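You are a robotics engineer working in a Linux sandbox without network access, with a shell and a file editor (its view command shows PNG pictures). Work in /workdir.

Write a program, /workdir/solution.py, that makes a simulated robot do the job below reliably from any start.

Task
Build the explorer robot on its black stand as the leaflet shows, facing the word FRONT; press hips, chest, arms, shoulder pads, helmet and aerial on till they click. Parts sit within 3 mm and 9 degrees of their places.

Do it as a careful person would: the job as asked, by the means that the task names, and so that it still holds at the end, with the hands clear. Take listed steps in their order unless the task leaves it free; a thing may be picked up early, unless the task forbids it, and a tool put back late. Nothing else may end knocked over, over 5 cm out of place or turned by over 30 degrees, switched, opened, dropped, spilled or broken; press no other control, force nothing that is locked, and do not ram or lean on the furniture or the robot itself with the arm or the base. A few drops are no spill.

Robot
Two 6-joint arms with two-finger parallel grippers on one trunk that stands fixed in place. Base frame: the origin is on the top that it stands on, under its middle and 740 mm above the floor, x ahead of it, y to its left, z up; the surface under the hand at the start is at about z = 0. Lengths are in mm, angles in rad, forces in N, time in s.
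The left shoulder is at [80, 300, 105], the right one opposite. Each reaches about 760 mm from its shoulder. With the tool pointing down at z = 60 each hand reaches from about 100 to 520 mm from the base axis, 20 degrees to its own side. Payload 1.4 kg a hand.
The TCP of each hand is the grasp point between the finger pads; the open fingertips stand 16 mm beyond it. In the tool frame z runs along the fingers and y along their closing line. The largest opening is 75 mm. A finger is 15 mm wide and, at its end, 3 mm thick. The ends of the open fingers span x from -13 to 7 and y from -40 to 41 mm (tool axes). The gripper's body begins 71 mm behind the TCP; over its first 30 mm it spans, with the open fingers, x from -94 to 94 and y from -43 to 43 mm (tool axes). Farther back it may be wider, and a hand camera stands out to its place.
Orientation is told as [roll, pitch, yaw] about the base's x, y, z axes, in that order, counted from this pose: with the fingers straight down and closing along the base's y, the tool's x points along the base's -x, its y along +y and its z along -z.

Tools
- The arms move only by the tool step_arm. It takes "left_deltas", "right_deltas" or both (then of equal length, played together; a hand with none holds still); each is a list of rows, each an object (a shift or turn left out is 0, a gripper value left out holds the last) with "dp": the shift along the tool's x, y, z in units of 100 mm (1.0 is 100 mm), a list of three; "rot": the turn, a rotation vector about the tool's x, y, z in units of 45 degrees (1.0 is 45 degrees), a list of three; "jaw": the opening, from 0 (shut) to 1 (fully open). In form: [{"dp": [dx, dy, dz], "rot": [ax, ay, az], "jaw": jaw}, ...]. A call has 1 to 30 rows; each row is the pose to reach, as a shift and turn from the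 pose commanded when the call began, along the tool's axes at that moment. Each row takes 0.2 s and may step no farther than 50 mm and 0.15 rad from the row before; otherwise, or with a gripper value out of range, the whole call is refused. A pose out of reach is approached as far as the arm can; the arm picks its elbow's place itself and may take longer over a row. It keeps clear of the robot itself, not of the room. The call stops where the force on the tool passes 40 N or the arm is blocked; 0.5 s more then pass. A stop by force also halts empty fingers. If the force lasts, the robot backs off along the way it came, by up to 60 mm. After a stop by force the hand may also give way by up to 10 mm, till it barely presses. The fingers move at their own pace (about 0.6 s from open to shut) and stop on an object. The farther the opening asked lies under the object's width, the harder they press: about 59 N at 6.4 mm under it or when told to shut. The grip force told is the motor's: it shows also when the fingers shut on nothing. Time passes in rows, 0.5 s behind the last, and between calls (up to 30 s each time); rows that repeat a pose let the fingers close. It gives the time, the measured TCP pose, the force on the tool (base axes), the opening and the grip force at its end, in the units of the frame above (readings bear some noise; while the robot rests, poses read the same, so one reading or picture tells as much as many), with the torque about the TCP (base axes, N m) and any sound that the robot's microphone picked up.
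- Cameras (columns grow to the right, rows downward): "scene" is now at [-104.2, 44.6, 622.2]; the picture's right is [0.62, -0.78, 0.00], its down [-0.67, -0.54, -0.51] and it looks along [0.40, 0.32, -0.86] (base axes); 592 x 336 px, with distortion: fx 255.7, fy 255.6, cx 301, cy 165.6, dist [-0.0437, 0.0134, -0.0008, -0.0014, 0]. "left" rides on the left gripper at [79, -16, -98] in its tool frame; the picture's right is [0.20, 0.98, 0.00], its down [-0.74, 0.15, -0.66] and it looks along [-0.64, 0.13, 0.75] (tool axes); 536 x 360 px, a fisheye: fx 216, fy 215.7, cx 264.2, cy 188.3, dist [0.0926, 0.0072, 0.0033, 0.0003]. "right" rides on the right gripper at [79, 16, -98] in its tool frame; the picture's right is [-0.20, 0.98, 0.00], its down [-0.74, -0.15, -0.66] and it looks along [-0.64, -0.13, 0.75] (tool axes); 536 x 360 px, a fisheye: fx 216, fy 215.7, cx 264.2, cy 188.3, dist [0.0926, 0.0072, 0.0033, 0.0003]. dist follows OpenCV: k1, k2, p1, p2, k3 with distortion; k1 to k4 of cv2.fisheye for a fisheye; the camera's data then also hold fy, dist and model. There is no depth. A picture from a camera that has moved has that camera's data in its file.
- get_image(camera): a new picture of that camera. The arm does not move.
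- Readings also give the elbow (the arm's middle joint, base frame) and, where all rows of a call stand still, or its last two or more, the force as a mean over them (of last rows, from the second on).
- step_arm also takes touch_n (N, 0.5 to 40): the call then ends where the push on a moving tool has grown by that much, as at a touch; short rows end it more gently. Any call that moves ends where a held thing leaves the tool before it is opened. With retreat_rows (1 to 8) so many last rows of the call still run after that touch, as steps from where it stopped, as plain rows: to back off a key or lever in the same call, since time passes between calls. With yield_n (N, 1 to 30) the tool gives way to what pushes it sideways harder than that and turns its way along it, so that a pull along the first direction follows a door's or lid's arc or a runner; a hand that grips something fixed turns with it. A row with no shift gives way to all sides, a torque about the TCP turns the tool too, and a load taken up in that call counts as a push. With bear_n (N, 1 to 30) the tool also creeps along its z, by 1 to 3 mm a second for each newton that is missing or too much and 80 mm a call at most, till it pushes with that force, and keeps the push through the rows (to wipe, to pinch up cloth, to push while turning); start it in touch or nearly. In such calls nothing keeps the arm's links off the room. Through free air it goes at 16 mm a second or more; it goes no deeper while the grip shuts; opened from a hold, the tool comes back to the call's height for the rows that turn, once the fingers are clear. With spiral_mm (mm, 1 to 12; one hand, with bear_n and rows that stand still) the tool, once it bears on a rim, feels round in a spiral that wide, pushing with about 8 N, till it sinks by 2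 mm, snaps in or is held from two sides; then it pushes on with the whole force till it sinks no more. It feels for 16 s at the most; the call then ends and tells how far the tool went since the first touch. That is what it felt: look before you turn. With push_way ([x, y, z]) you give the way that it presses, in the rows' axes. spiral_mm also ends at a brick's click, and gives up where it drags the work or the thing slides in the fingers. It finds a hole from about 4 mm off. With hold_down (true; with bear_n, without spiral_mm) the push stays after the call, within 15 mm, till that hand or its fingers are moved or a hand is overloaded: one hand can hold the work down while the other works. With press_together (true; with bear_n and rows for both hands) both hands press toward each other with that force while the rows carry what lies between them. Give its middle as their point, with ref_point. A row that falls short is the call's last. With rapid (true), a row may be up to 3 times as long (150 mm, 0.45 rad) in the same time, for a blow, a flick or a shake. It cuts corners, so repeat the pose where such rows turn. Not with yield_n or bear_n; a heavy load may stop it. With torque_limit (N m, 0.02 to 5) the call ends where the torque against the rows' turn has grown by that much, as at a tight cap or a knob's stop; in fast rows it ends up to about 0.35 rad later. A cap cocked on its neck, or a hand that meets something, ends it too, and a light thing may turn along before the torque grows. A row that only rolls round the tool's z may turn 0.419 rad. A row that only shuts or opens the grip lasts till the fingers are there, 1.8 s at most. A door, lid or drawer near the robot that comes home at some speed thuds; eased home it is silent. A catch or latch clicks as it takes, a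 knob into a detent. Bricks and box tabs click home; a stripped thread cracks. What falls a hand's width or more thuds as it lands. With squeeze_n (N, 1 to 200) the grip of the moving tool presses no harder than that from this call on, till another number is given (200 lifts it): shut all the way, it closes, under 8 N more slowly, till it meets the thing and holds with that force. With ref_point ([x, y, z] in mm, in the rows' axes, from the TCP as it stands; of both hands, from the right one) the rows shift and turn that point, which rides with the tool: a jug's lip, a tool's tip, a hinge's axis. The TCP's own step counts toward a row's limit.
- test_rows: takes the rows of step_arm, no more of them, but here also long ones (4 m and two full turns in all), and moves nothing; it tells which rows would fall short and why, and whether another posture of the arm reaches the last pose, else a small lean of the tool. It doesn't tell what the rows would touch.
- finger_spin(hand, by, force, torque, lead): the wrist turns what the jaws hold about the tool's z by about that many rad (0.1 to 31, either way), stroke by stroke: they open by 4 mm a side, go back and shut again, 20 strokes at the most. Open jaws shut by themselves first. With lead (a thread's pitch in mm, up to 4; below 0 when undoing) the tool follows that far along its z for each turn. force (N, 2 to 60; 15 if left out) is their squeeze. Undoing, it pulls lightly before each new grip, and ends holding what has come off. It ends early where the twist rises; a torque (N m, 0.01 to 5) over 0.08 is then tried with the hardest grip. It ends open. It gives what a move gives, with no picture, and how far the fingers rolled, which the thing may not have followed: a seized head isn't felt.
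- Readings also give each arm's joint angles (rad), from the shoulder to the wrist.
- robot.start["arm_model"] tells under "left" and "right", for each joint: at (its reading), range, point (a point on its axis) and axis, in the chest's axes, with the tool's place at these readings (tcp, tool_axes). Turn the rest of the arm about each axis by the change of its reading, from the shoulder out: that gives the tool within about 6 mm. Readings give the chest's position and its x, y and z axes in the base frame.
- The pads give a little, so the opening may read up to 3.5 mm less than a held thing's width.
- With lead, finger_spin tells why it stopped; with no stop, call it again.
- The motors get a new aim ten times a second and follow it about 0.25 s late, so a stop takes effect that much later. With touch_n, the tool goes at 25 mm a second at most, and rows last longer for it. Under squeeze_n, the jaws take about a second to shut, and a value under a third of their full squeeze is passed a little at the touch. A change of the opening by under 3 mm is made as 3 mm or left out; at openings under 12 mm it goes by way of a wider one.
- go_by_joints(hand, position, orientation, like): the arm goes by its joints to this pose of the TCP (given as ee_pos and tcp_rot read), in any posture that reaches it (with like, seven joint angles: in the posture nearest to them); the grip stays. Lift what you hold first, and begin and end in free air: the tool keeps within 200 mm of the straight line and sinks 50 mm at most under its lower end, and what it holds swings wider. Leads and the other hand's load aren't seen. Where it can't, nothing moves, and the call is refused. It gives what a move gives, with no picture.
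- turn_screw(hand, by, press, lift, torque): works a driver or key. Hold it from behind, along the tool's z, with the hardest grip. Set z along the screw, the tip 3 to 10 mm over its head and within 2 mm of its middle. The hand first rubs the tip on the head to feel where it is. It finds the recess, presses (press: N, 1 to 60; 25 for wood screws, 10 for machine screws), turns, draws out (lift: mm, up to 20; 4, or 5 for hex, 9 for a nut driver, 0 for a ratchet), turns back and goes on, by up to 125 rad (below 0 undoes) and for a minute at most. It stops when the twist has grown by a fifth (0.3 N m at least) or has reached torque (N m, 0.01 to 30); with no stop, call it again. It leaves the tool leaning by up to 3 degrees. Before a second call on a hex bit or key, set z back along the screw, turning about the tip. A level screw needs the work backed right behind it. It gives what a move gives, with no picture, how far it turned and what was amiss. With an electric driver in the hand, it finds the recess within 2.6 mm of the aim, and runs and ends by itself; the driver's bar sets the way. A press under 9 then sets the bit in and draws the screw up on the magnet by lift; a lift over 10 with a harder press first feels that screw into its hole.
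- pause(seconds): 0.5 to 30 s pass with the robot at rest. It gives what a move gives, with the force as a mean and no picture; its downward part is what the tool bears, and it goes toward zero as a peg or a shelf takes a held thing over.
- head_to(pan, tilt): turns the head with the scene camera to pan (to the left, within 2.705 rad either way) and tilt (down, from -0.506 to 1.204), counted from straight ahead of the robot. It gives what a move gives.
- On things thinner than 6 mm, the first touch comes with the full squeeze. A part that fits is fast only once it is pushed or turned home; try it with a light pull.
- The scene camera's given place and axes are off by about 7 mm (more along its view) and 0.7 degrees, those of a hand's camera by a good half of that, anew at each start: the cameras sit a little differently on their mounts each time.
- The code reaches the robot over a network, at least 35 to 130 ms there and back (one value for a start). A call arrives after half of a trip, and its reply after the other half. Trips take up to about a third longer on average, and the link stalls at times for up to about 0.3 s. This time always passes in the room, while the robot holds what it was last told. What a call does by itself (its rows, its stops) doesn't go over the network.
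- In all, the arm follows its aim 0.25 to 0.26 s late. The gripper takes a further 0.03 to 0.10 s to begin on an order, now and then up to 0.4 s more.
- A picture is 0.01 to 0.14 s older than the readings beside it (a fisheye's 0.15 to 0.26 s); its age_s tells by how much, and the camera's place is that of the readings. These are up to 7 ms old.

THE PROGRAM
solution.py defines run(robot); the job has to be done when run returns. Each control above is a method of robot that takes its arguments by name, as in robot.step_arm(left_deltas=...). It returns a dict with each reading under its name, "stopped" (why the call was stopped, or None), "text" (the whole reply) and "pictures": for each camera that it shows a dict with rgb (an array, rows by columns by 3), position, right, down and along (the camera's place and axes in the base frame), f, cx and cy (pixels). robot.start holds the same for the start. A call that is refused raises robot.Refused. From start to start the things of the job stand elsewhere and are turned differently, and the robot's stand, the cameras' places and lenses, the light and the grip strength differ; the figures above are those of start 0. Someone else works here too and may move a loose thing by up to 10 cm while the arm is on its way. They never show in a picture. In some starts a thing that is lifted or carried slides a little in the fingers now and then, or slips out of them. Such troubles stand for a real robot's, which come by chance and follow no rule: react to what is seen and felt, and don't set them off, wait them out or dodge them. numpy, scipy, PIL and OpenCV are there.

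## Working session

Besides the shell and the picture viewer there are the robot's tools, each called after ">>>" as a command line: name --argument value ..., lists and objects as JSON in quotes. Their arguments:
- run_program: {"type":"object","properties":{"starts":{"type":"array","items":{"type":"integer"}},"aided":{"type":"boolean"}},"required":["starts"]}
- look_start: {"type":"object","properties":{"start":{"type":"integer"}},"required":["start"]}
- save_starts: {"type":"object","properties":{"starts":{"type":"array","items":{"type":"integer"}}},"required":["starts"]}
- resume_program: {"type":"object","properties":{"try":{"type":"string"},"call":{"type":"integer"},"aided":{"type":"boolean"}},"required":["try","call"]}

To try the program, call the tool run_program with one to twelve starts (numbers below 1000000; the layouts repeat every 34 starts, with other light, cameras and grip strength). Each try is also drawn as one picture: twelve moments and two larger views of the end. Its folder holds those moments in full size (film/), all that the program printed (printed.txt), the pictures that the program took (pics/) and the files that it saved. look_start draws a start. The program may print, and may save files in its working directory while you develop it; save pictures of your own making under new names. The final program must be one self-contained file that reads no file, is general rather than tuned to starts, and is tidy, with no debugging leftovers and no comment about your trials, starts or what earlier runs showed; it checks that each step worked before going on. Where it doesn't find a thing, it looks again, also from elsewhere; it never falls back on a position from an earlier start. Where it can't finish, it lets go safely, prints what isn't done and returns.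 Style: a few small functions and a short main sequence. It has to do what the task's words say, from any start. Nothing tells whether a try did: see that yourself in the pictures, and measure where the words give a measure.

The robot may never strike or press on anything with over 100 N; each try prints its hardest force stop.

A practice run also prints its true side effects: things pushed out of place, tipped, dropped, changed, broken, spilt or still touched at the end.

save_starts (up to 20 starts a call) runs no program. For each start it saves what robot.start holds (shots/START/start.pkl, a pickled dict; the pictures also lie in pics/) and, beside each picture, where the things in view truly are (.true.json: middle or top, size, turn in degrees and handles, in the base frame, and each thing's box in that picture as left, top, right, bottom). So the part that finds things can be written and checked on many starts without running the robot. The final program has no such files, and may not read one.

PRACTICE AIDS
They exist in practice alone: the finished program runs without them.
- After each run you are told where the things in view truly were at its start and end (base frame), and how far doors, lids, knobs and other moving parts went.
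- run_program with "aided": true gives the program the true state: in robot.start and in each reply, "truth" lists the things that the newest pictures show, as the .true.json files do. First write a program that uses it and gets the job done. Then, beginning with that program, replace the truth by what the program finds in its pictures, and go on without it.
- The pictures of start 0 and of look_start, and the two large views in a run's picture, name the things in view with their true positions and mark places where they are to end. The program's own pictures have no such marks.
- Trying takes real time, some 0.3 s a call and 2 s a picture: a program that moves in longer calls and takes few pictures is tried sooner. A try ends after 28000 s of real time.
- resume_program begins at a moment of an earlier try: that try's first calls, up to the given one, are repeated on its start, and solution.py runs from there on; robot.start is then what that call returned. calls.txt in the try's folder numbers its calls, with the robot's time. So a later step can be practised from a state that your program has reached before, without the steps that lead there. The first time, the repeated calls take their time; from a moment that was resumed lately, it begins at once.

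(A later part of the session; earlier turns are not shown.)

```bash
cd /workdir && cat job.py
```

```text
from planner import *

# ---------------------------------------------------------------- handling parts

class Handler(Planner):
    """Picking parts up, putting them down, and bringing them within easy reach."""

    def __init__(self, robot):
        super().__init__(robot)
        self.doing = []  # the tool poses of the grasp that is under way
        self.nudged = False

    def require_fresh(self, thing):
        if self.stale:
            raise Trouble(f"the {thing.kind.name} or a part near it is not where it was")

    def measure(self, thing, span=6):
        """Tells if a new picture shows a thing about where it is thought to be, maybe tipped over; fits its pose."""
        pic, was = self.look(), thing.pose
        others = self.near(thing, [pic])
        views = [View(pic, others)]
        quality = settle_any_way(thing, views, others, span)
        if quality < .16 and thing.shape.bottom(thing.pose) < 2.5:
            twin, better = match([thing.kind], thing.middle, views, others, 12, True)
            note("  other rest", quality, better, twin and twin.pose[2, :3])
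            if better > max(1.6 * quality, .12):
                thing.pose, quality = twin.pose, better
        note("  seen", thing.kind.name, quality, difference(thing.pose, was) * [1, 1, 1, 57, 57, 57])
        if thing.kind in (FLAG, LANTERN) and thing.upright:
            self.fit_rod(thing, pic, others)
        if thing.kind.round:
            thing.pose = thing.pose @ pose(rz(rotvec(inv(thing.pose) @ was)[2]))
        thing.pose = thing.pose if quality > .025 else was
        return quality > .025

    def fit_rod(self, thing, pic, others):
        """A rod that stands has its foot in a hole of the rack or in a fist; the picture then tells how it leans."""
        holes = [self.seat().at()[:3, 3]]
        for rack in self.all(RACK):
            T = refine(rack.shape, rack.pose, [pic], np.diag([.3, .3, 1e4, 1e7, 1e7, 1e3]))[0]
            holes += list(apply(T, RACK_HOLES))
        for hole in holes:
            if np.linalg.norm(hole - thing.pose[:3, 3]) < 9:
                T = search(thing.shape, pose(thing.pose[:3, :3], hole), [pic], np.eye(6)[3:5], (.08, .08), others, hole)
                thing.pose = refine(thing.shape, T, [pic], np.diag([5, 5, 20, 300, 300, 3]), others)[0]

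    def approach(self, thing, planner):
        """Brings the open hand before a thing and measures it, till the plan holds for where it truly is."""
        for _ in range(3):
            plan, was = planner(), thing.pose
            if not plan:
                raise Trouble(f"there is no way to grip the {thing.kind.name}")
            note("  plan", plan.cost, "w", plan.width, "lean", np.degrees(np.arctan2(-plan.before[2, 0], -plan.before[2, 2])))
            self.doing = [was @ plan.first]
            self.travel(plan.before, plan.opening)
            if not self.measure(thing):
                raise Trouble(f"the {thing.kind.name} is not where it was")
            self.require_fresh(thing)
            if np.abs(difference(thing.pose, was) / [5, 5, 5, .15, .15, .15]).max() < 1:
                return plan
        raise Trouble(f"the {thing.kind.name} cannot be measured")

    def grip(self, thing, planner):
        """Grips a thing as the planner says, checks the grip's width, and measures how it lies in the hand."""
        arm, plan = self.arm, self.approach(thing, planner)
        self.doing = [thing.pose @ plan.first, plan.goal @ plan.last]
        arm.reach(self.doing[0])
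        if thing.kind is FLAG:
            arm.jaw(plan.width - 7, 5)
        arm.jaw(plan.width - 7)
        if not arm.holds() or abs(arm.width + 1 - plan.width) > 3.5:
            raise Trouble(f"the grip on the {thing.kind.name} is wrong")
        pic = self.look()
        was, y = thing.pose, unit(pic.tool[:3, 1] * [1, 1, 0])
        info, ahead = thing.freedom.copy(), np.cross(y, Z)
        info[:3, :3] += 8 * np.outer(ahead, ahead)
        thing.pose = pose(p=y * ((pic.tool - was @ plan.first)[:3, 3] @ y)) @ was
        others = self.near(thing, [pic])
        if thing.kind is FLAG:
            face(thing, [View(pic, others)], 48)
        thing.pose = refine(thing.shape, thing.pose, [pic], info, others)[0]
        self.held, self.in_hand = thing, inv(pic.tool) @ thing.pose @ plan.first @ inv(plan.last)
        note("  gripped", arm.width - plan.width, "in hand", difference(self.in_hand, inv(plan.last)) * [1, 1, 1, 57, 57, 57])
        return plan

    def lift(self):
        self.arm.rise(45 if self.held.pose[2, 3] > 2 and self.held.upright else 25)

    def fit_held(self, pic, free=True):
        """Measures anew where the held part lies in the hand; if it hangs free, it may have slid, swung or turned."""
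        shape, T = self.held.shape, pic.tool @ self.in_hand
        self.held.pose, others, hinge = T, self.near(self.held, [pic]), pic.tool[:3, 1]
        grip, ray = inv(self.in_hand)[:3, 3], unit(pic.tool[:3, 3] - pic.pose[:3, 3])
        firm = np.diag([1, 1, 1, 1e5, 1e5, 1e5])
        firm[:3, :3] += (1.5 if free else 200) * np.outer(ray, ray)
        loose = firm.copy()
        loose[:3, :3] += 200 * np.outer(ray, ray)
        loose[3:, 3:] -= (1e5 - 50) * np.outer(hinge, hinge)
        U, share, count = refine(shape, T, [pic], firm, others, grip)
        if free:
            slips = np.array([np.r_[np.cross(ray, hinge), 0 * Z], np.r_[0 * Z, hinge]])
            V = search(shape, T, [pic], slips, (10, .25), others, pic.tool[:3, 3], 12)
            V, better, edges = refine(shape, V, [pic], loose, others, grip)
            if better > 1.45 * share and edges > 50:
                note("  SLID", share, better, count, edges, difference(V, T) * [1, 1, 1, 57, 57, 57])
                U, share = V, better
        if free and self.held.kind not in (TANK, LANTERN, FLAG):
            firm[3:, 3:] = 300 * np.eye(3)
            V, better, edges = refine(shape, refine(shape, U, [pic], firm, others, grip)[0], [pic], firm, others, grip)
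            if better > 1.15 * share and edges > 50 and np.linalg.norm(difference(V, U)[3:]) > np.radians(2):
                note("  TURNED", share, better, difference(V, U) * [1, 1, 1, 57, 57, 57])
                U, share = V, better
        self.held.pose, self.in_hand = U, inv(pic.tool) @ U
        pic.blockers = pic.blockers + [(shape, U)]
        if share < .08 and count > 50 and free:
            raise Trouble(f"the {self.held.kind.name} has shifted in the hand")
        note("  H", share, count)

    def let_go(self, T, opening):
        arm, thing = self.arm, self.held
        thing.pose, self.held = T, None
        arm.send([arm.aim] * 2, opening)
        self.draw_back(thing)

    def draw_back(self, *touched):
        """Takes the open hand away, straight if it can; at need it may brush the things that it has touched."""
        arm = self.arm
        for need in (1.4, 0, -2):
            out = way_out(arm, arm.tool(), arm.width, self.obstacles(*touched * (need < 1)), need)
            if out is not None:
                return arm.slide(out)
        arm.follow(np.linspace(arm.q, way_clear(arm, self.obstacles()), 6)[1:])

    def put_down(self, goal, opening, rest):
        self.arm.slide(lifted(goal, -1.5) @ inv(self.in_hand), 4)
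        self.let_go(rest, opening)

    def move(self, thing, goal, rest):
        """Sets a thing down at goal, and checks that it comes to rest as foreseen."""
        plan = self.grip(thing, lambda: self.plan_move(thing, goal))
        self.lift()
        self.travel(lifted(goal, 18) @ inv(self.in_hand))
        self.fit_held(self.look())
        self.put_down(goal, plan.ending, rest)
        if not self.measure(thing):
            raise Trouble(f"the {thing.kind.name} does not stand where it was put")

    def set_aside(self):
        """Puts the held part down wherever that is easiest."""
        thing, G = self.held, inv(self.in_hand)
        places = self.places(thing) or self.places(Thing(thing.kind, pose(rx(1))))
        places = np.reshape([T @ S for T in places for S in thing.kind.spins], (-1, 4, 4))
        costs = comfort(self.arm, places @ G)
        places = [places[k] for k in np.argsort(costs)[:60] if costs[k] < np.inf]
        for spot, lean in itertools.product(self.spots(thing), (30, 45, 15, 60)):
            T = pose(tool(self.bearing(np.array(spot))[0], lean), spot) @ self.in_hand
            places.append(lifted(T, -thing.shape.bottom(T)))
        for place in places:
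            access = self.access(thing, place, G, self.arm.width)
            if access and self.way(lifted(place, 18) @ G):
                self.travel(lifted(place, 18) @ G)
                return self.put_down(place, access[1], place)
        raise Trouble(f"there is no place for the {thing.kind.name}")

    def inspect(self, thing):
        """Finds a thing anew from near by; gives it as it now is."""
        kind, was = thing.kind, set(self.things) - {thing}
        self.take_stock(self.look_at(thing.middle), True, [thing])
        found = [t for t in self.all(kind) if t not in was]
        if not found:
            raise Trouble(f"the {kind.name} is not where it was")
        return found[0]

    def drag(self, thing):
        """Draws a thing nearer by a pinch, and finds it again."""
        arm, thing = self.arm, self.inspect(thing)
        plan = self.pinch(thing, 25)
        if not plan:
            raise Trouble(f"the {thing.kind.name} is out of reach")
        first, last = self.doing = thing.pose @ plan.first, thing.pose @ plan.last
        self.travel(plan.before, plan.opening)
        self.look()
        self.require_fresh(thing)
        arm.creep(first)
        note("  crept", apply(arm.tool(), FINGERTIP) - apply(first, FINGERTIP))
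        arm.jaw(0, 5)
        note("  pinch", thing.kind.name, plan.cost, "tilt", first[2, 1], "tip z", apply(first, FINGERTIP)[2], plan.opening - 20, arm.width, "by", np.linalg.norm((last - first)[:3, 3]),
             "miss", apply(arm.tool(), FINGERTIP) - apply(first, FINGERTIP))
        if arm.width > 1.5:
            with suppress(Trouble):
                arm.jaw(0, 15)
                arm.follow([arm.q - [0, .015, 0, 0, 0, 0]])
                arm.slide(lifted(last, 10))
                arm.slide(last)
            note("  carried", arm.width, arm.reply["left_gripper_force"], apply(arm.tool(), FINGERTIP) - apply(last, FINGERTIP))
            thing.pose = arm.tool() @ inv(plan.first)
        else:
            arm.shunned.append(first)
        arm.jaw(plan.opening)
        self.draw_back(thing)
        self.inspect(thing)

    def rake(self, thing, rake):
        """Draws a thing in from beyond the fingers' reach with a loose arm of the figure, or first sets that down so
        that it can be gripped for this. Tells if anything was moved."""
        if not self.plan_rake(thing, rake):
            return False
        thing = self.inspect(thing)
        plan = self.plan_rake(thing, rake)
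        if plan and plan.goal[2, 2] > .97:
            self.move(rake, plan.goal, plan.rest)
        elif plan:
            self.draw_in(thing, self.grip(rake, lambda: plan))
            self.set_aside()
            self.inspect(thing)
        return bool(plan)

    def draw_in(self, thing, plan):
        """Lays the held rake behind a thing, draws it back, and lifts it off."""
        arm, hand, stroke = self.arm, plan.goal @ plan.last, plan.ending
        self.lift()
        self.travel(lifted(hand, 35))
        self.fit_held(self.look())
        self.require_fresh(thing)
        arm.creep(hand)
        arm.slide(pose(p=stroke) @ hand, 6)
        thing.pose = pose(p=stroke - 10 * unit(stroke)) @ thing.pose
        for height in (3, 45):
            arm.slide(pose(p=stroke - 15 * unit(stroke) + height * Z) @ hand)
        self.fit_held(self.look())

    def hidden(self, T, place):
        """The share of a place's surroundings that the fingers or things hide from the camera of the tool at T."""
        eye = (T @ LENS)[:3, 3]
        rays = place + np.vstack([0 * Z, 18 * np.eye(3), -18 * np.eye(3)]) - eye
        shapes = [(gripper(OPEN), T)] + [(shape, U) for shape, U in self.obstacles() if shape is not BODY]
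        nearest = np.min([shape.cast(U, eye, unit(rays))[0] for shape, U in shapes], 0)
        return np.mean(nearest < np.linalg.norm(place - eye) - 35)

    def look_at(self, place):
        """Two pictures of a place, from the left and from the right."""
        arm, (azimuth, radius), pics = self.arm, self.bearing(place), []
        poorness = lambda T: self.hidden(T, place) + np.linalg.norm((T @ LENS)[:3, 3] - place) / 1000
        for side in (-1, 1):
            poses = [about_base(azimuth + side * shift, max(min(radius, 660) - back, 130), place[2] + up, lean)
                     for shift, back, up, lean in self.dice.uniform((4, 0, 20, 0), (14, 130, 170, 45), (400, 4))]
            poses = arm.cal.trunk() @ poses
            poses = [T for T in poses if margin(arm.joints(T)) > .1 and unit(apply(inv(T @ LENS), place))[2] > .85]
            free = (T for T in sorted(poses, key=poorness) if is_free(arm, T, OPEN, self.obstacles(), 25))
            for T in itertools.islice(free, 4):
                if self.way(T, OPEN):
                    self.travel(T, OPEN)
                    pics.append(self.look())
                    break
        return pics

    def nudge(self, start, end, goal):
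        """Slides the leaflet's end back with the shut fingers; only once, so that it stays near its place."""
        self.travel(start, 0)
        self.look()
        self.nudged, self.all(LEAFLET)[0].pose = True, goal
        self.arm.slide(end, 5)
        self.arm.slide(start)
        self.survey([], LEAFLET)

    def fetch(self, thing, limit=120, depth=0):
        """Makes one move, of the thing or of one in its way, towards getting it to a handy place. Tells if it did."""
        rakes = [t for t in self.loose() if t.kind is LEFT_ARM]
        if rakes and thing.kind is HELMET and self.radius(thing) > PINCH_REACH:
            raked = self.rake(thing, rakes[0])
            if raked or self.seat().kind is not LEFT_ARM:
                return raked
        plan = self.way_to(thing)
        push = not (plan or self.nudged) and self.plan_nudge(thing)
        if push:
            self.nudge(*push)
            return True
        blocker = None if plan or depth > 2 else self.blocker(thing)
        if blocker and self.fetch(blocker, depth=depth + 1):
            return True
        plan = plan or self.way_to(thing, 25) or self.plan_lift(thing, 45)
        if isinstance(plan, Plan):
            plan = self.plan_regrasp(thing, limit) or not thing.upright and limit > 100 and self.pinch(thing, 25)
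        if isinstance(plan, Pinch):
            self.drag(thing)
        elif plan:
            self.move(thing, plan.goal, plan.rest)
        return bool(plan)

    def urgent(self, thing):
        """Whether a far part had better be fetched now: the arms, or the next part, would stand in the way to it."""
< truncated lines 292-303 >
...s step.kind and self.urgent(t)]
                if not (far and self.fetch(far[0])):
                    break

# ---------------------------------------------------------------- the job

# Where a part is set down to find its peg or hole, try by try: ahead of and beside the measured place.
LANDINGS = [(0, 0), (0, 0), (2.5, 0), (0, -1.3), (0, 1.3), (-3, 0), (5, 0), (3, -1.4), (3, 1.4),
            (0, -2.7), (0, 2.7), (-3, -1.4), (-3, 1.4), (-6, 0)]

class Job(Handler):
    """Mounting the parts, step by step."""

    def __init__(self, robot):
        super().__init__(robot)
        self.mended = self.given_up = 0  # pops that have been seen to, and clicks that would not come

    def level(self, seat):
        """Where the held part's mouth is, from its place on the figure."""
        return apply(inv(seat.at()) @ self.arm.tool() @ self.in_hand, seat.kind.mouth) - seat.kind.mouth

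    def sight(self, seat, free=True):
        """Measures the held part and its support in one picture; if little of that shows, the whole figure."""
        pic, parts, place = self.look(), [seat.support], seat.support.pose
        self.fit_held(pic, free)
        T, share, count = locate(seat.support.shape, place, pic, seat.at()[:3, 3], self.near(seat.support, [pic]))
        if share < .12 or count < (40 if share > .28 else 80):
            note("  WHOLE", share, count, difference(T, place)[[0, 1, 2, 5]] * [1, 1, 1, 57])
            parts = self.all(STAND) + self.built
            figure = Shape(*[(paint, apply(inv(place) @ part.pose, np.array(points)))
                             for part in parts for paint, points in part.shape.solids])
            T, share, count = locate(figure, place, pic, seat.at()[:3, 3])
        if share < .08:
            raise Trouble("the figure is not where it was")
        for part in parts:
            part.pose = moved(part.pose, difference(T, place) @ LEVEL.T @ LEVEL, place[:3, 3])
        self.arm.fix = lifted(self.arm.fix, place[2, 3] - T[2, 3])
        note("  S", share, count, difference(T, place)[[0, 1, 2, 5]] * [1, 1, 1, 57], "at", self.level(seat) - [0, 0, seat.entry],
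             "rot", rotvec(inv(seat.at()) @ self.arm.tool() @ self.in_hand) * 57)

    def engage(self, seat, ahead, aside):
        """Sets the held part down just short of its place and slides it outward till it drops in. Tells if it did."""
        arm, kind, entry, out = self.arm, seat.kind, seat.entry, self.arm.outward()
        side, sunk = np.cross(Z, out), lambda: entry - self.level(seat)[2]
        start = lambda: pose(p=(ahead - 3) * out + aside * side) @ seat.at(entry) @ kind.lean
        arm.slide(lifted(start(), 6) @ inv(self.in_hand), 5)
        self.sight(seat)
        point = apply(self.in_hand, kind.mouth)
        landing = apply(start(), kind.mouth) - apply(arm.tool(), point)
        down, along = np.linspace(3 * Z, -5 * Z, 5), np.linspace(0 * out, 7.5 * out, 13) - 6.5 * Z
        arm.steer(point, landing + np.vstack([down, along]))
        note("  slid", self.level(seat) - [0, 0, entry])
        wiggle = np.outer(np.sin(np.arange(1, 9) * np.pi / 3), 2 * side)
        arm.steer(point, wiggle - np.linspace(3 * Z, min(9, entry + 1 - sunk()) * Z, 8))
        note("  engaged", self.level(seat) - [0, 0, entry], np.array(arm.reply["left_wrist_force"]))
        if sunk() > 4:
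            self.sight(seat, False)
        return sunk() > 4

    def thread(self, seat):
        """Carries the held part to its peg or hole and gets it started there."""
        self.lift()
        G = inv(self.in_hand)
        self.travel(seat.at(seat.entry + self.headroom(seat, G)) @ seat.kind.lean @ G)
        self.sight(seat)
        for ahead, aside in LANDINGS:
            if self.engage(seat, ahead, aside):
                return
            self.arm.rise(seat.entry + 8 - self.level(seat)[2], 4)
        raise Trouble(f"the {seat.kind.name} does not find its place")

    def unclicked(self, steps):
        """How many joints of so many steps are not heard to be home."""
        return max(0, sum(step.click for step in STEPS[:steps]) - self.arm.snaps + self.arm.pops)

    def press(self, point, steps):
        """Presses down on a point of the tool, ever harder, till the joints of so many steps have clicked or one pops.

        A push on a shoulder aims between the legs, also while it eases, so as not to lever the hips off."""
        arm, stand, pops = self.arm, self.all(STAND)[0].pose, self.arm.pops
        aside = apply(inv(stand) @ arm.tool(), point)[0]
        base, way = arm.aim.copy(), .1 * arm.outward() - .4 * np.sign(aside) * (abs(aside) > 20) * stand[:3, 0] - Z
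        for force in (12, 19, 24, 28, 32, 37, 42, 45):
            arm.push(base, point, force * way)
            if not self.unclicked(steps) or arm.pops > pops:
                break
        note("  press", force, np.array(arm.reply["left_wrist_force"]), arm.snaps, arm.pops)
        arm.push(base, point, .3 * force * way)
        arm.send([base] * 2)

    def poke(self, thing):
        """Presses a pad home with the fingertips, or an arm with one on either side of its peg."""
        arm, gap, top = self.arm, 0 if thing.kind is PAD else 10, thing.pose @ pose(p=thing.shape.high * Z)
        poses = np.array([top @ pose(tool(heading, lean)) @ pose(p=-CORNER)
                          for heading in (0, 90, 180, 270) for lean in range(12, 49, 4)])
        costs = comfort(arm, poses) + comfort(arm, lifted(poses, 25)) + 8 * np.abs(poses[:, :3, 1] @ top[:3, 0])
        costs += [0 if is_free(arm, lifted(T, 15), gap + 6, self.obstacles(), 1, room=0) else np.inf for T in poses]
        if costs.min() == np.inf:
            raise Trouble(f"there is no way to press the {thing.kind.name}")
        T, short = poses[costs.argmin()], lambda: top[:3, 3] - apply(arm.tool(), CORNER)
        self.travel(lifted(T, 27), gap + 6)
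        self.look()
        arm.slide(lifted(T, 5), 5)
        arm.steer(CORNER, np.linspace(0, short() + 4 * Z, 4)[1:])
        arm.jaw(gap)
        arm.steer(CORNER, np.linspace(0, short() - Z, 4)[1:])
        note("  poke", costs.min(), T[2, 2], apply(inv(top) @ arm.tool(), CORNER))
        if np.linalg.norm(short()) > 5:
            raise Trouble(f"the fingertips miss the {thing.kind.name}")
        self.press(CORNER, len(self.built))
        arm.slide(lifted(T, 27))

    def reseat(self, thing):
        """Lifts a part of the figure a little, so that a joint that has popped can catch again, and presses it down."""
        arm, place = self.arm, thing.pose
        central = lambda G, width: np.hypot(*G[:2, 3]) < 13 and (0, 0)
        try:
            plan = self.grip(thing, lambda: self.choose(thing, thing.pose, central, 50))
        finally:
            thing.pose = place
        T = arm.tool()
        for height in (6, 1):
            arm.slide(lifted(T, height), 2)
        self.press(apply(self.in_hand, thing.kind.mouth), len(self.built))
        self.let_go(place, plan.width + 8)

    def secure(self):
        """Sees to the clicks that are due: after a pop it reseats the trunk, else it presses the last part again."""
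        pressed = [thing for thing, step in zip(self.built, STEPS) if step.click]
        for attempt in range(5):
            if self.unclicked(len(self.built)) <= self.given_up:
                break
            pops = self.arm.pops
            if pops > self.mended:
                self.reseat([thing for thing in pressed if thing.kind in (HIPS, CHEST, HELMET)][-1])
                self.mended = pops
            elif pressed[-1].kind in (LEFT_ARM, RIGHT_ARM) or pressed[-1].kind is PAD and attempt % 2 == 0:
                self.poke(pressed[-1])
            else:
                self.reseat(pressed[-1])
        self.given_up, self.mended = self.unclicked(len(self.built)), self.arm.pops

    def mount(self, thing, seat):
        """Grips a part, starts it on its seat, lowers it, presses it home and checks it. Arms are pressed later."""
        arm, started = self.arm, seat.height_of(thing) is not None
        plan = self.grip(thing, lambda: self.plan_mount(thing, seat))
        if thing.kind is FLAG:
            ways = ((way, self.release(thing, way, inv(self.in_hand), plan.width)) for way in seat.turned(6))
            seat, plan = next(((way, plan._replace(ending=free[1])) for way, free in ways if free), (seat, plan))
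            note("  turn", np.degrees(seat.yaw), plan.ending)
        if not started:
            self.thread(seat)
        top = min(self.level(seat)[2], seat.entry - 7)
        for height in np.linspace(top, plan.ending, int(abs(top - plan.ending) / 40) + 2)[1:]:
            arm.slide(pose(p=-.8 * arm.outward()) @ seat.at(height) @ inv(self.in_hand), 6)
            note("  down", self.level(seat), np.array(arm.reply["left_wrist_force"]), "rot", rotvec(inv(seat.at()) @ self.arm.tool() @ self.in_hand) * 57)
        if seat.click and thing.kind not in (LEFT_ARM, RIGHT_ARM):
            self.press(apply(self.in_hand, thing.kind.mouth), len(self.built) + 1)
        self.let_go(seat.at(), plan.width + 8)
        self.check(thing, seat)

    def check(self, thing, seat):
        """Looks whether a part sits in its place; if so, the step is done."""
        pic = self.look()
        others = self.near(thing, [pic])
        T = search(thing.shape, seat.at(), [pic], np.eye(6)[[2]], [12], others, steps=12)
        T, share, _ = refine(thing.shape, T, [pic], np.diag([3, 3, .1, 1e4, 1e4, 30]), others)
        off = difference(T, seat.at())
        note("  mounted", share, off * [1, 1, 1, 57, 57, 57])
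        low = off[2] < 2.5 + 2 * (seat.click + self.unclicked(len(self.built)))
        thing.pose = seat.at(0 if low else off[2]) @ pose(rz(off[5] * (not thing.kind.round)))
        if share < .08 or not low:
            raise Trouble(f"the {thing.kind.name} is not home")
        if thing.kind is not FLAG or self.faces_right(thing, pic):
            self.built.append(thing)

    def faces_right(self, flag, pic):
        """Measures from three sides which way the flag's cloth points."""
        pics = [pic] + self.look_at(apply(flag.pose, CLOTH.middle * Z))
        others = self.near(flag, pics)
        face(flag, [View(pic, others) for pic in pics], 180)
        flag.pose = refine(flag.shape, flag.pose, pics, np.diag([3, 3, 3, 1e4, 1e4, 30]), others)[0]
        note("  faces", len(pics), np.degrees(difference(flag.pose, self.all(STAND)[0].pose)[5]))
        return abs(difference(flag.pose, self.all(STAND)[0].pose)[5]) < np.radians(5.5)

    def build(self):
        """Mounts the next part, fetching it first if it cannot be mounted from where it is."""
        if len(self.built) >= first_step(HIPS):
            self.look_ahead()
        for limit in (12, 16, 16, 20, 30, 30, 30, 30):
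            seat = self.seat()
            parts = [t for t in self.loose() if t.kind is seat.kind]
            started = [t for t in parts if seat.height_of(t) is not None]
            options = [(self.plan_mount(t, seat, 30), t) for t in started or parts]
            if not options:
                raise Trouble(f"no {seat.kind.name} is to be seen")
            plan, thing = min(options, key=lambda o: o[0].cost if o[0] else 99 - o[1].upright)
            if plan and (started or plan.cost < limit or not self.fetch(thing, 2 * plan.cost)):
                self.mount(thing, seat)
            if thing in self.built:
                return
            if not plan and (started or not self.fetch(thing)):
                break
        raise Trouble(f"the {seat.kind.name} cannot be brought to its place")

    def free_hand(self):
        """Puts down what the hand holds, and takes the hand away from things."""
        arm, thing = self.arm, self.held
        if arm.balked:
            home = ik(about_base(*SURVEY[0])) - arm.q
            arm.follow([arm.q + home * min(1, 90 / (np.abs(home) @ SWEEP))])
        if thing in self.built:
            return self.let_go(thing.pose, arm.width + 9)
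        if thing and arm.holds():
            thing.pose = arm.tool() @ self.in_hand
            if self.seat().height_of(thing) is None:
                if clearance(arm, arm.q, arm.width, self.obstacles(), (thing.shape, self.in_hand), 16) < 15:
                    arm.rise(20)
                return self.set_aside()
            return self.let_go(thing.pose, arm.width + 9)
        if thing:
            self.things.remove(thing)
            self.held = None
        if clearance(arm, arm.q, arm.width, self.obstacles(), far=16) < 15:
            arm.jaw(max(arm.opening, arm.width + 12))
            self.draw_back(*self.loose())

    def recover(self, doubt):
        """Frees the hand and looks at everything again, the next seat too; in doubt, the next part is sought anew."""
        self.free_hand()
        if not self.all(STAND):
            self.survey([])
        if not self.all(STAND):
            raise Trouble("the stand is not to be seen")
        seat = self.seat()
        self.survey(self.look_at(apply(seat.at(seat.entry / 2), seat.kind.shape.middle)), doubt and seat.kind)
        for thing in self.all(seat.kind):
            if thing not in self.built and thing.kind is not FLAG and (seat.height_of(thing) or 9) < 2.5:
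                thing.pose = seat.at()
                return self.built.append(thing)

    def complete(self, step):
        """Does one step of the leaflet, trying again after any trouble. Tells whether it is done."""
        self.arm.shunned = []
        for attempt in range(10):
            try:
                self.doing = []
                if attempt or self.stale or self.missing():
                    self.recover(attempt % 3 == 2)
                if len(self.built) == step:
                    self.build()
                self.secure()
                return True
            except Exception as trouble:
                print(f"step {step + 1}: {trouble}")
                note(*[] if isinstance(trouble, Trouble) else [__import__("traceback").format_exc()])
                self.arm.shunned += self.doing
        return len(self.built) > step

    def leave(self):
        """Lets go, takes the hand well clear, and tells what is not done."""
        room = lambda T: clearance(self.arm, self.arm.joints(T), OPEN, self.obstacles(), far=70)
        for T in sorted((self.arm.cal.trunk() @ about_base(*place) for place in SURVEY), key=room, reverse=True)[:4]:
            with suppress(Trouble):
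                self.free_hand()
                self.travel(T, OPEN)
                break
        undone = [step.kind.name for step in STEPS[len(self.built):]]
        if undone:
            print("not mounted:", ", ".join(undone))
        elif self.unclicked(len(STEPS)):
            print("not done: a joint has not been heard to click home")
        else:
            print("the explorer robot is built")

def run(robot):
    job = Job(robot)
    job.first_survey()
    for step in range(len(STEPS)):
        if not job.complete(step):
            break
    job.leave()
```

```bash
cd /workdir && cat bench.py
```

```text
from plan import *

# ---------------------------------------------------------------- what stands where

def about_base(azimuth, radius, z, lean, twist=0, roll=0):
    """A tool pose, told from the arm's base (angles in degrees)."""
    place = rz(np.radians(azimuth)) @ [radius, 0, 0] + [*BASE[:2], z]
    return pose(tool(azimuth, lean, roll) @ rz(np.radians(twist)), place)

# Tool poses about the arm's base from which its camera sees the whole work area.
SURVEY = np.array([(8, 290, 185, 14, 0, 0), (-12, 250, 185, 12, 10, 0), (-38, 240, 185, 12, -10, 8),
                   (-62, 300, 170, 10, 15, -8), (-72, 190, 140, 0, 0, 0), (-45, 140, 130, 0, -20, 0),
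                   (-5, 150, 135, 0, -30, 10), (28, 250, 180, 12, -25, 0), (34, 400, 180, 20, -30, -10),
                   (22, 480, 195, 34, 0, 0), (6, 440, 200, 30, 15, 8), (-20, 360, 205, 22, 45, 0)])

@dataclass
class Seat:
    """A part's place on the thing that takes it."""
    kind: Kind
    support: Thing
    offset: tuple
    entry: float
    click: bool
    facing: Thing
    yaw: float = 0.0

    def turned(self, step):
        """This seat; for the flag, whose rod fits any way round, also turned more and more, by so many degrees."""
        angles = sorted(range(-180, 180, step), key=abs) if self.kind is FLAG else [0]
        return [replace(self, yaw=np.radians(angle)) for angle in angles]

    def at(self, height=0.0):
        """The part's pose so high above its place; within the play of its peg it faces as the stand does."""
        T = self.support.pose @ pose(p=self.offset)
        return lifted(T @ pose(rz(np.clip(difference(self.facing.pose, T)[5], -.07, .07) + self.yaw)), height)

    def height_of(self, thing):
        """How high above this place a thing is that has started on its peg or in its hole; else None."""
        x, y, z = apply(inv(self.at()) @ thing.pose, self.kind.mouth) - self.kind.mouth
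        started = thing.kind is self.kind and thing.upright and np.hypot(x, y) < 5 and -15 < z < self.entry - 3
        return z if started else None

class Bench:
    """What stands where, and the arm's ways between it."""

    def __init__(self, robot):
        self.arm, self.dice = Arm(robot), np.random.default_rng(0)
        self.things, self.built = [], []
        self.held = self.in_hand = None  # the part in the hand, and its pose in the tool's frame
        self.stale = False  # whether a picture has shown that something has been moved

    def all(self, kind):
        return [t for t in self.things if t.kind is kind]

    def loose(self):
        return [t for t in self.things if t.kind.grips and t not in self.built and t is not self.held]

    def seat(self):
        """The place of the next part, or of the last when all are on."""
        kind, support, *fit = STEPS[min(len(self.built), len(STEPS) - 1)]
        stand = self.all(STAND)[0]
        return Seat(kind, stand if support is None else self.built[support], *fit, stand)

    def bearing(self, point):
        """Azimuth (degrees) and distance of a point from the arm's base."""
        x, y, _ = apply(inv(self.arm.cal.trunk()), point) - BASE
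        return np.degrees(np.arctan2(y, x)), np.hypot(x, y)

    def obstacles(self, *but):
        things = [(t.shape, t.pose) for t in self.things if t not in but and t is not self.held]
        trunk = self.arm.cal.trunk()
        return things + [(OTHER_HAND, trunk @ read_pose(self.arm.reply, "right")), (BODY, trunk)]

    def near(self, thing, pics):
        return in_the_way(self.obstacles(thing), thing.shape, thing.pose, pics)

    def way(self, T, opening=None):
        """Corners of a free way to a tool pose, or None."""
        arm, load = self.arm, self.held and (self.held.shape, self.in_hand)
        arm.fix = np.eye(4)
        goal = arm.joints(T)
        return route(arm, goal, max(arm.width, opening or 0), self.obstacles(), load) if margin(goal) > 0 else None

    def travel(self, T, opening=None):
        """Brings the tool to a pose by a free way."""
        arm, way = self.arm, self.way(T, opening)
        if way is None:
            raise Trouble("no free way")
        path = []
        for a, b in zip([arm.q] + way, way):
            n = int(np.abs(b - a) @ SWEEP / 45) + 1
            path += [a + (b - a) * k / n for k in range(1, n + 1)]
        arm.follow(path, opening)
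        if arm.strays():
            note("  STRAYS", arm.q - arm.aim)
            arm.take_over()
            arm.follow(way[-1:])

    def look(self):
        """A picture; where it shows bare table in a thing's place, the bench is marked for a new survey."""
        pic = self.arm.look()
        for thing in self.loose():
            uv, _, _, area = pixels_over(pic, thing.shape, thing.pose, 200)
            if len(uv) * area > 200 and np.median(bareness(sample(pic.tints, uv))) > .6:
                note("  gone?", thing.kind.name, len(uv) * area)
                self.stale = True
        return pic

    def first_survey(self):
        """Calibrates the arm on the mat, and finds the things."""
        arm, pics = self.arm, []
        arm.follow([raised(arm.q, height) for height in (140, 160, 180)], rest=0)
        for k, place in enumerate(SURVEY):
            with suppress(Trouble):
                arm.follow([ik(about_base(*place))], (50, 25, 8, 35, 75)[k % 5])
                pics.append(arm.snap())
        self.take_stock(arm.calibrate(pics), False)

    def survey(self, pics, anew=None):
        """Looks over the work area again, from new places, adding to these pictures. One kind may be sought anew."""
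        arm, swing = self.arm, sum(self.bearing(stand.middle)[0] + 8 for stand in self.all(STAND))
        places = SURVEY + np.eye(6)[0] * swing
        nearer = lambda place: np.linalg.norm(about_base(*place)[:3, 3] - arm.tool()[:3, 3])
        for place in np.roll(places, -np.argmin([nearer(place) for place in places]), 0):
            for _ in range(12):
                T = arm.cal.trunk() @ about_base(*place + self.dice.uniform(-1, 1, 6) * [10, 50, 25, 8, 25, 10])
                if is_free(arm, T, OPEN, self.obstacles(), 30):
                    with suppress(Trouble):
                        self.travel(T, self.dice.choice([5, 40, OPEN]))
                        pics.append(arm.look())
                    break
        self.things = [t for t in self.things if t.kind is not anew or t in self.built]
        self.take_stock(pics, True)

    def take_stock(self, pics, fallen, doubted=()):
        """Keeps the things that the pictures still show in their places, and looks for the others.

        If some are doubted, just these are sought anew. With fallen, a part may also lie or be half mounted."""
        if not pics:
            raise Trouble("there is no free place to look from")
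        was, stood = self.things, [stand.pose for stand in self.all(STAND)]
        self.things, self.stale = list(self.built), False
        scene = Scene(pics, self.obstacles())
        for thing in [t for t in was if t not in self.built and t not in doubted]:
            if doubted or thing.kind is LEAFLET or scene.confirms(thing, was):
                self.things.append(scene.add(thing))
        if not self.all(STAND):
            self.things += scene.find([STAND], 80, 6) or [t for t in was if t.kind is STAND]
        for stand in self.all(STAND):
            if stood:
                self.carry_along(stand, stood[0])
            if not self.all(LEAFLET):
                self.things += scene.find_leaflet(stand)
            self.find_parts(scene, fallen, fallen and not doubted)
            for thing in [t for t in self.loose() if t.upright and t not in was]:
                period = 2 * np.pi / thing.kind.turns
                thing.pose = thing.pose @ pose(rz(period * np.rint(difference(stand.pose, thing.pose)[5] / period)))
        note("found", len(self.things), "missing", [kind.name for kind in self.missing()], [(t.kind.name, *t.pose[:2, 3].round().tolist(), t.pose[2, :3].round(1).tolist()) for t in self.things if fallen and t not in was])

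    def find_parts(self, scene, fallen, started):
        """Looks for the missing parts: on the next seat if one may be started there, on the table, in the rack."""
        seat, rods = self.seat(), (FLAG, LANTERN)
        if started and seat.kind in self.missing():
            self.things += scene.find_among(seat.kind, [seat.at(height) for height in np.arange(0, seat.entry, 3)])
        self.things += scene.find([kind for kind in self.missing() if kind not in (LEAFLET, *rods)], fallen=fallen)
        for rack, kind in itertools.product(self.all(RACK), [kind for kind in rods if kind in self.missing()]):
            self.things += scene.find_among(kind, [rack.pose @ pose(p=hole) for hole in RACK_HOLES])
        if fallen:
            self.things += scene.find([kind for kind in self.missing() if kind.grips], 16, 12, True)

    def carry_along(self, stand, stood):
        """If the stand has been moved from where it stood, what is built on it has gone with it."""
        stand.pose = stand.pose @ pose(rz(np.pi * (stand.pose[:3, 0] @ stood[:3, 0] < 0)))
        if apart(stand.pose, stood, 50) > 5:
            for thing in self.built:
                thing.pose = stand.pose @ inv(stood) @ thing.pose

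    def missing(self):
        kinds = [STAND, LEAFLET, RACK] + [step.kind for step in STEPS]
        for thing in self.things:
            kinds.remove(thing.kind)
        return kinds
```

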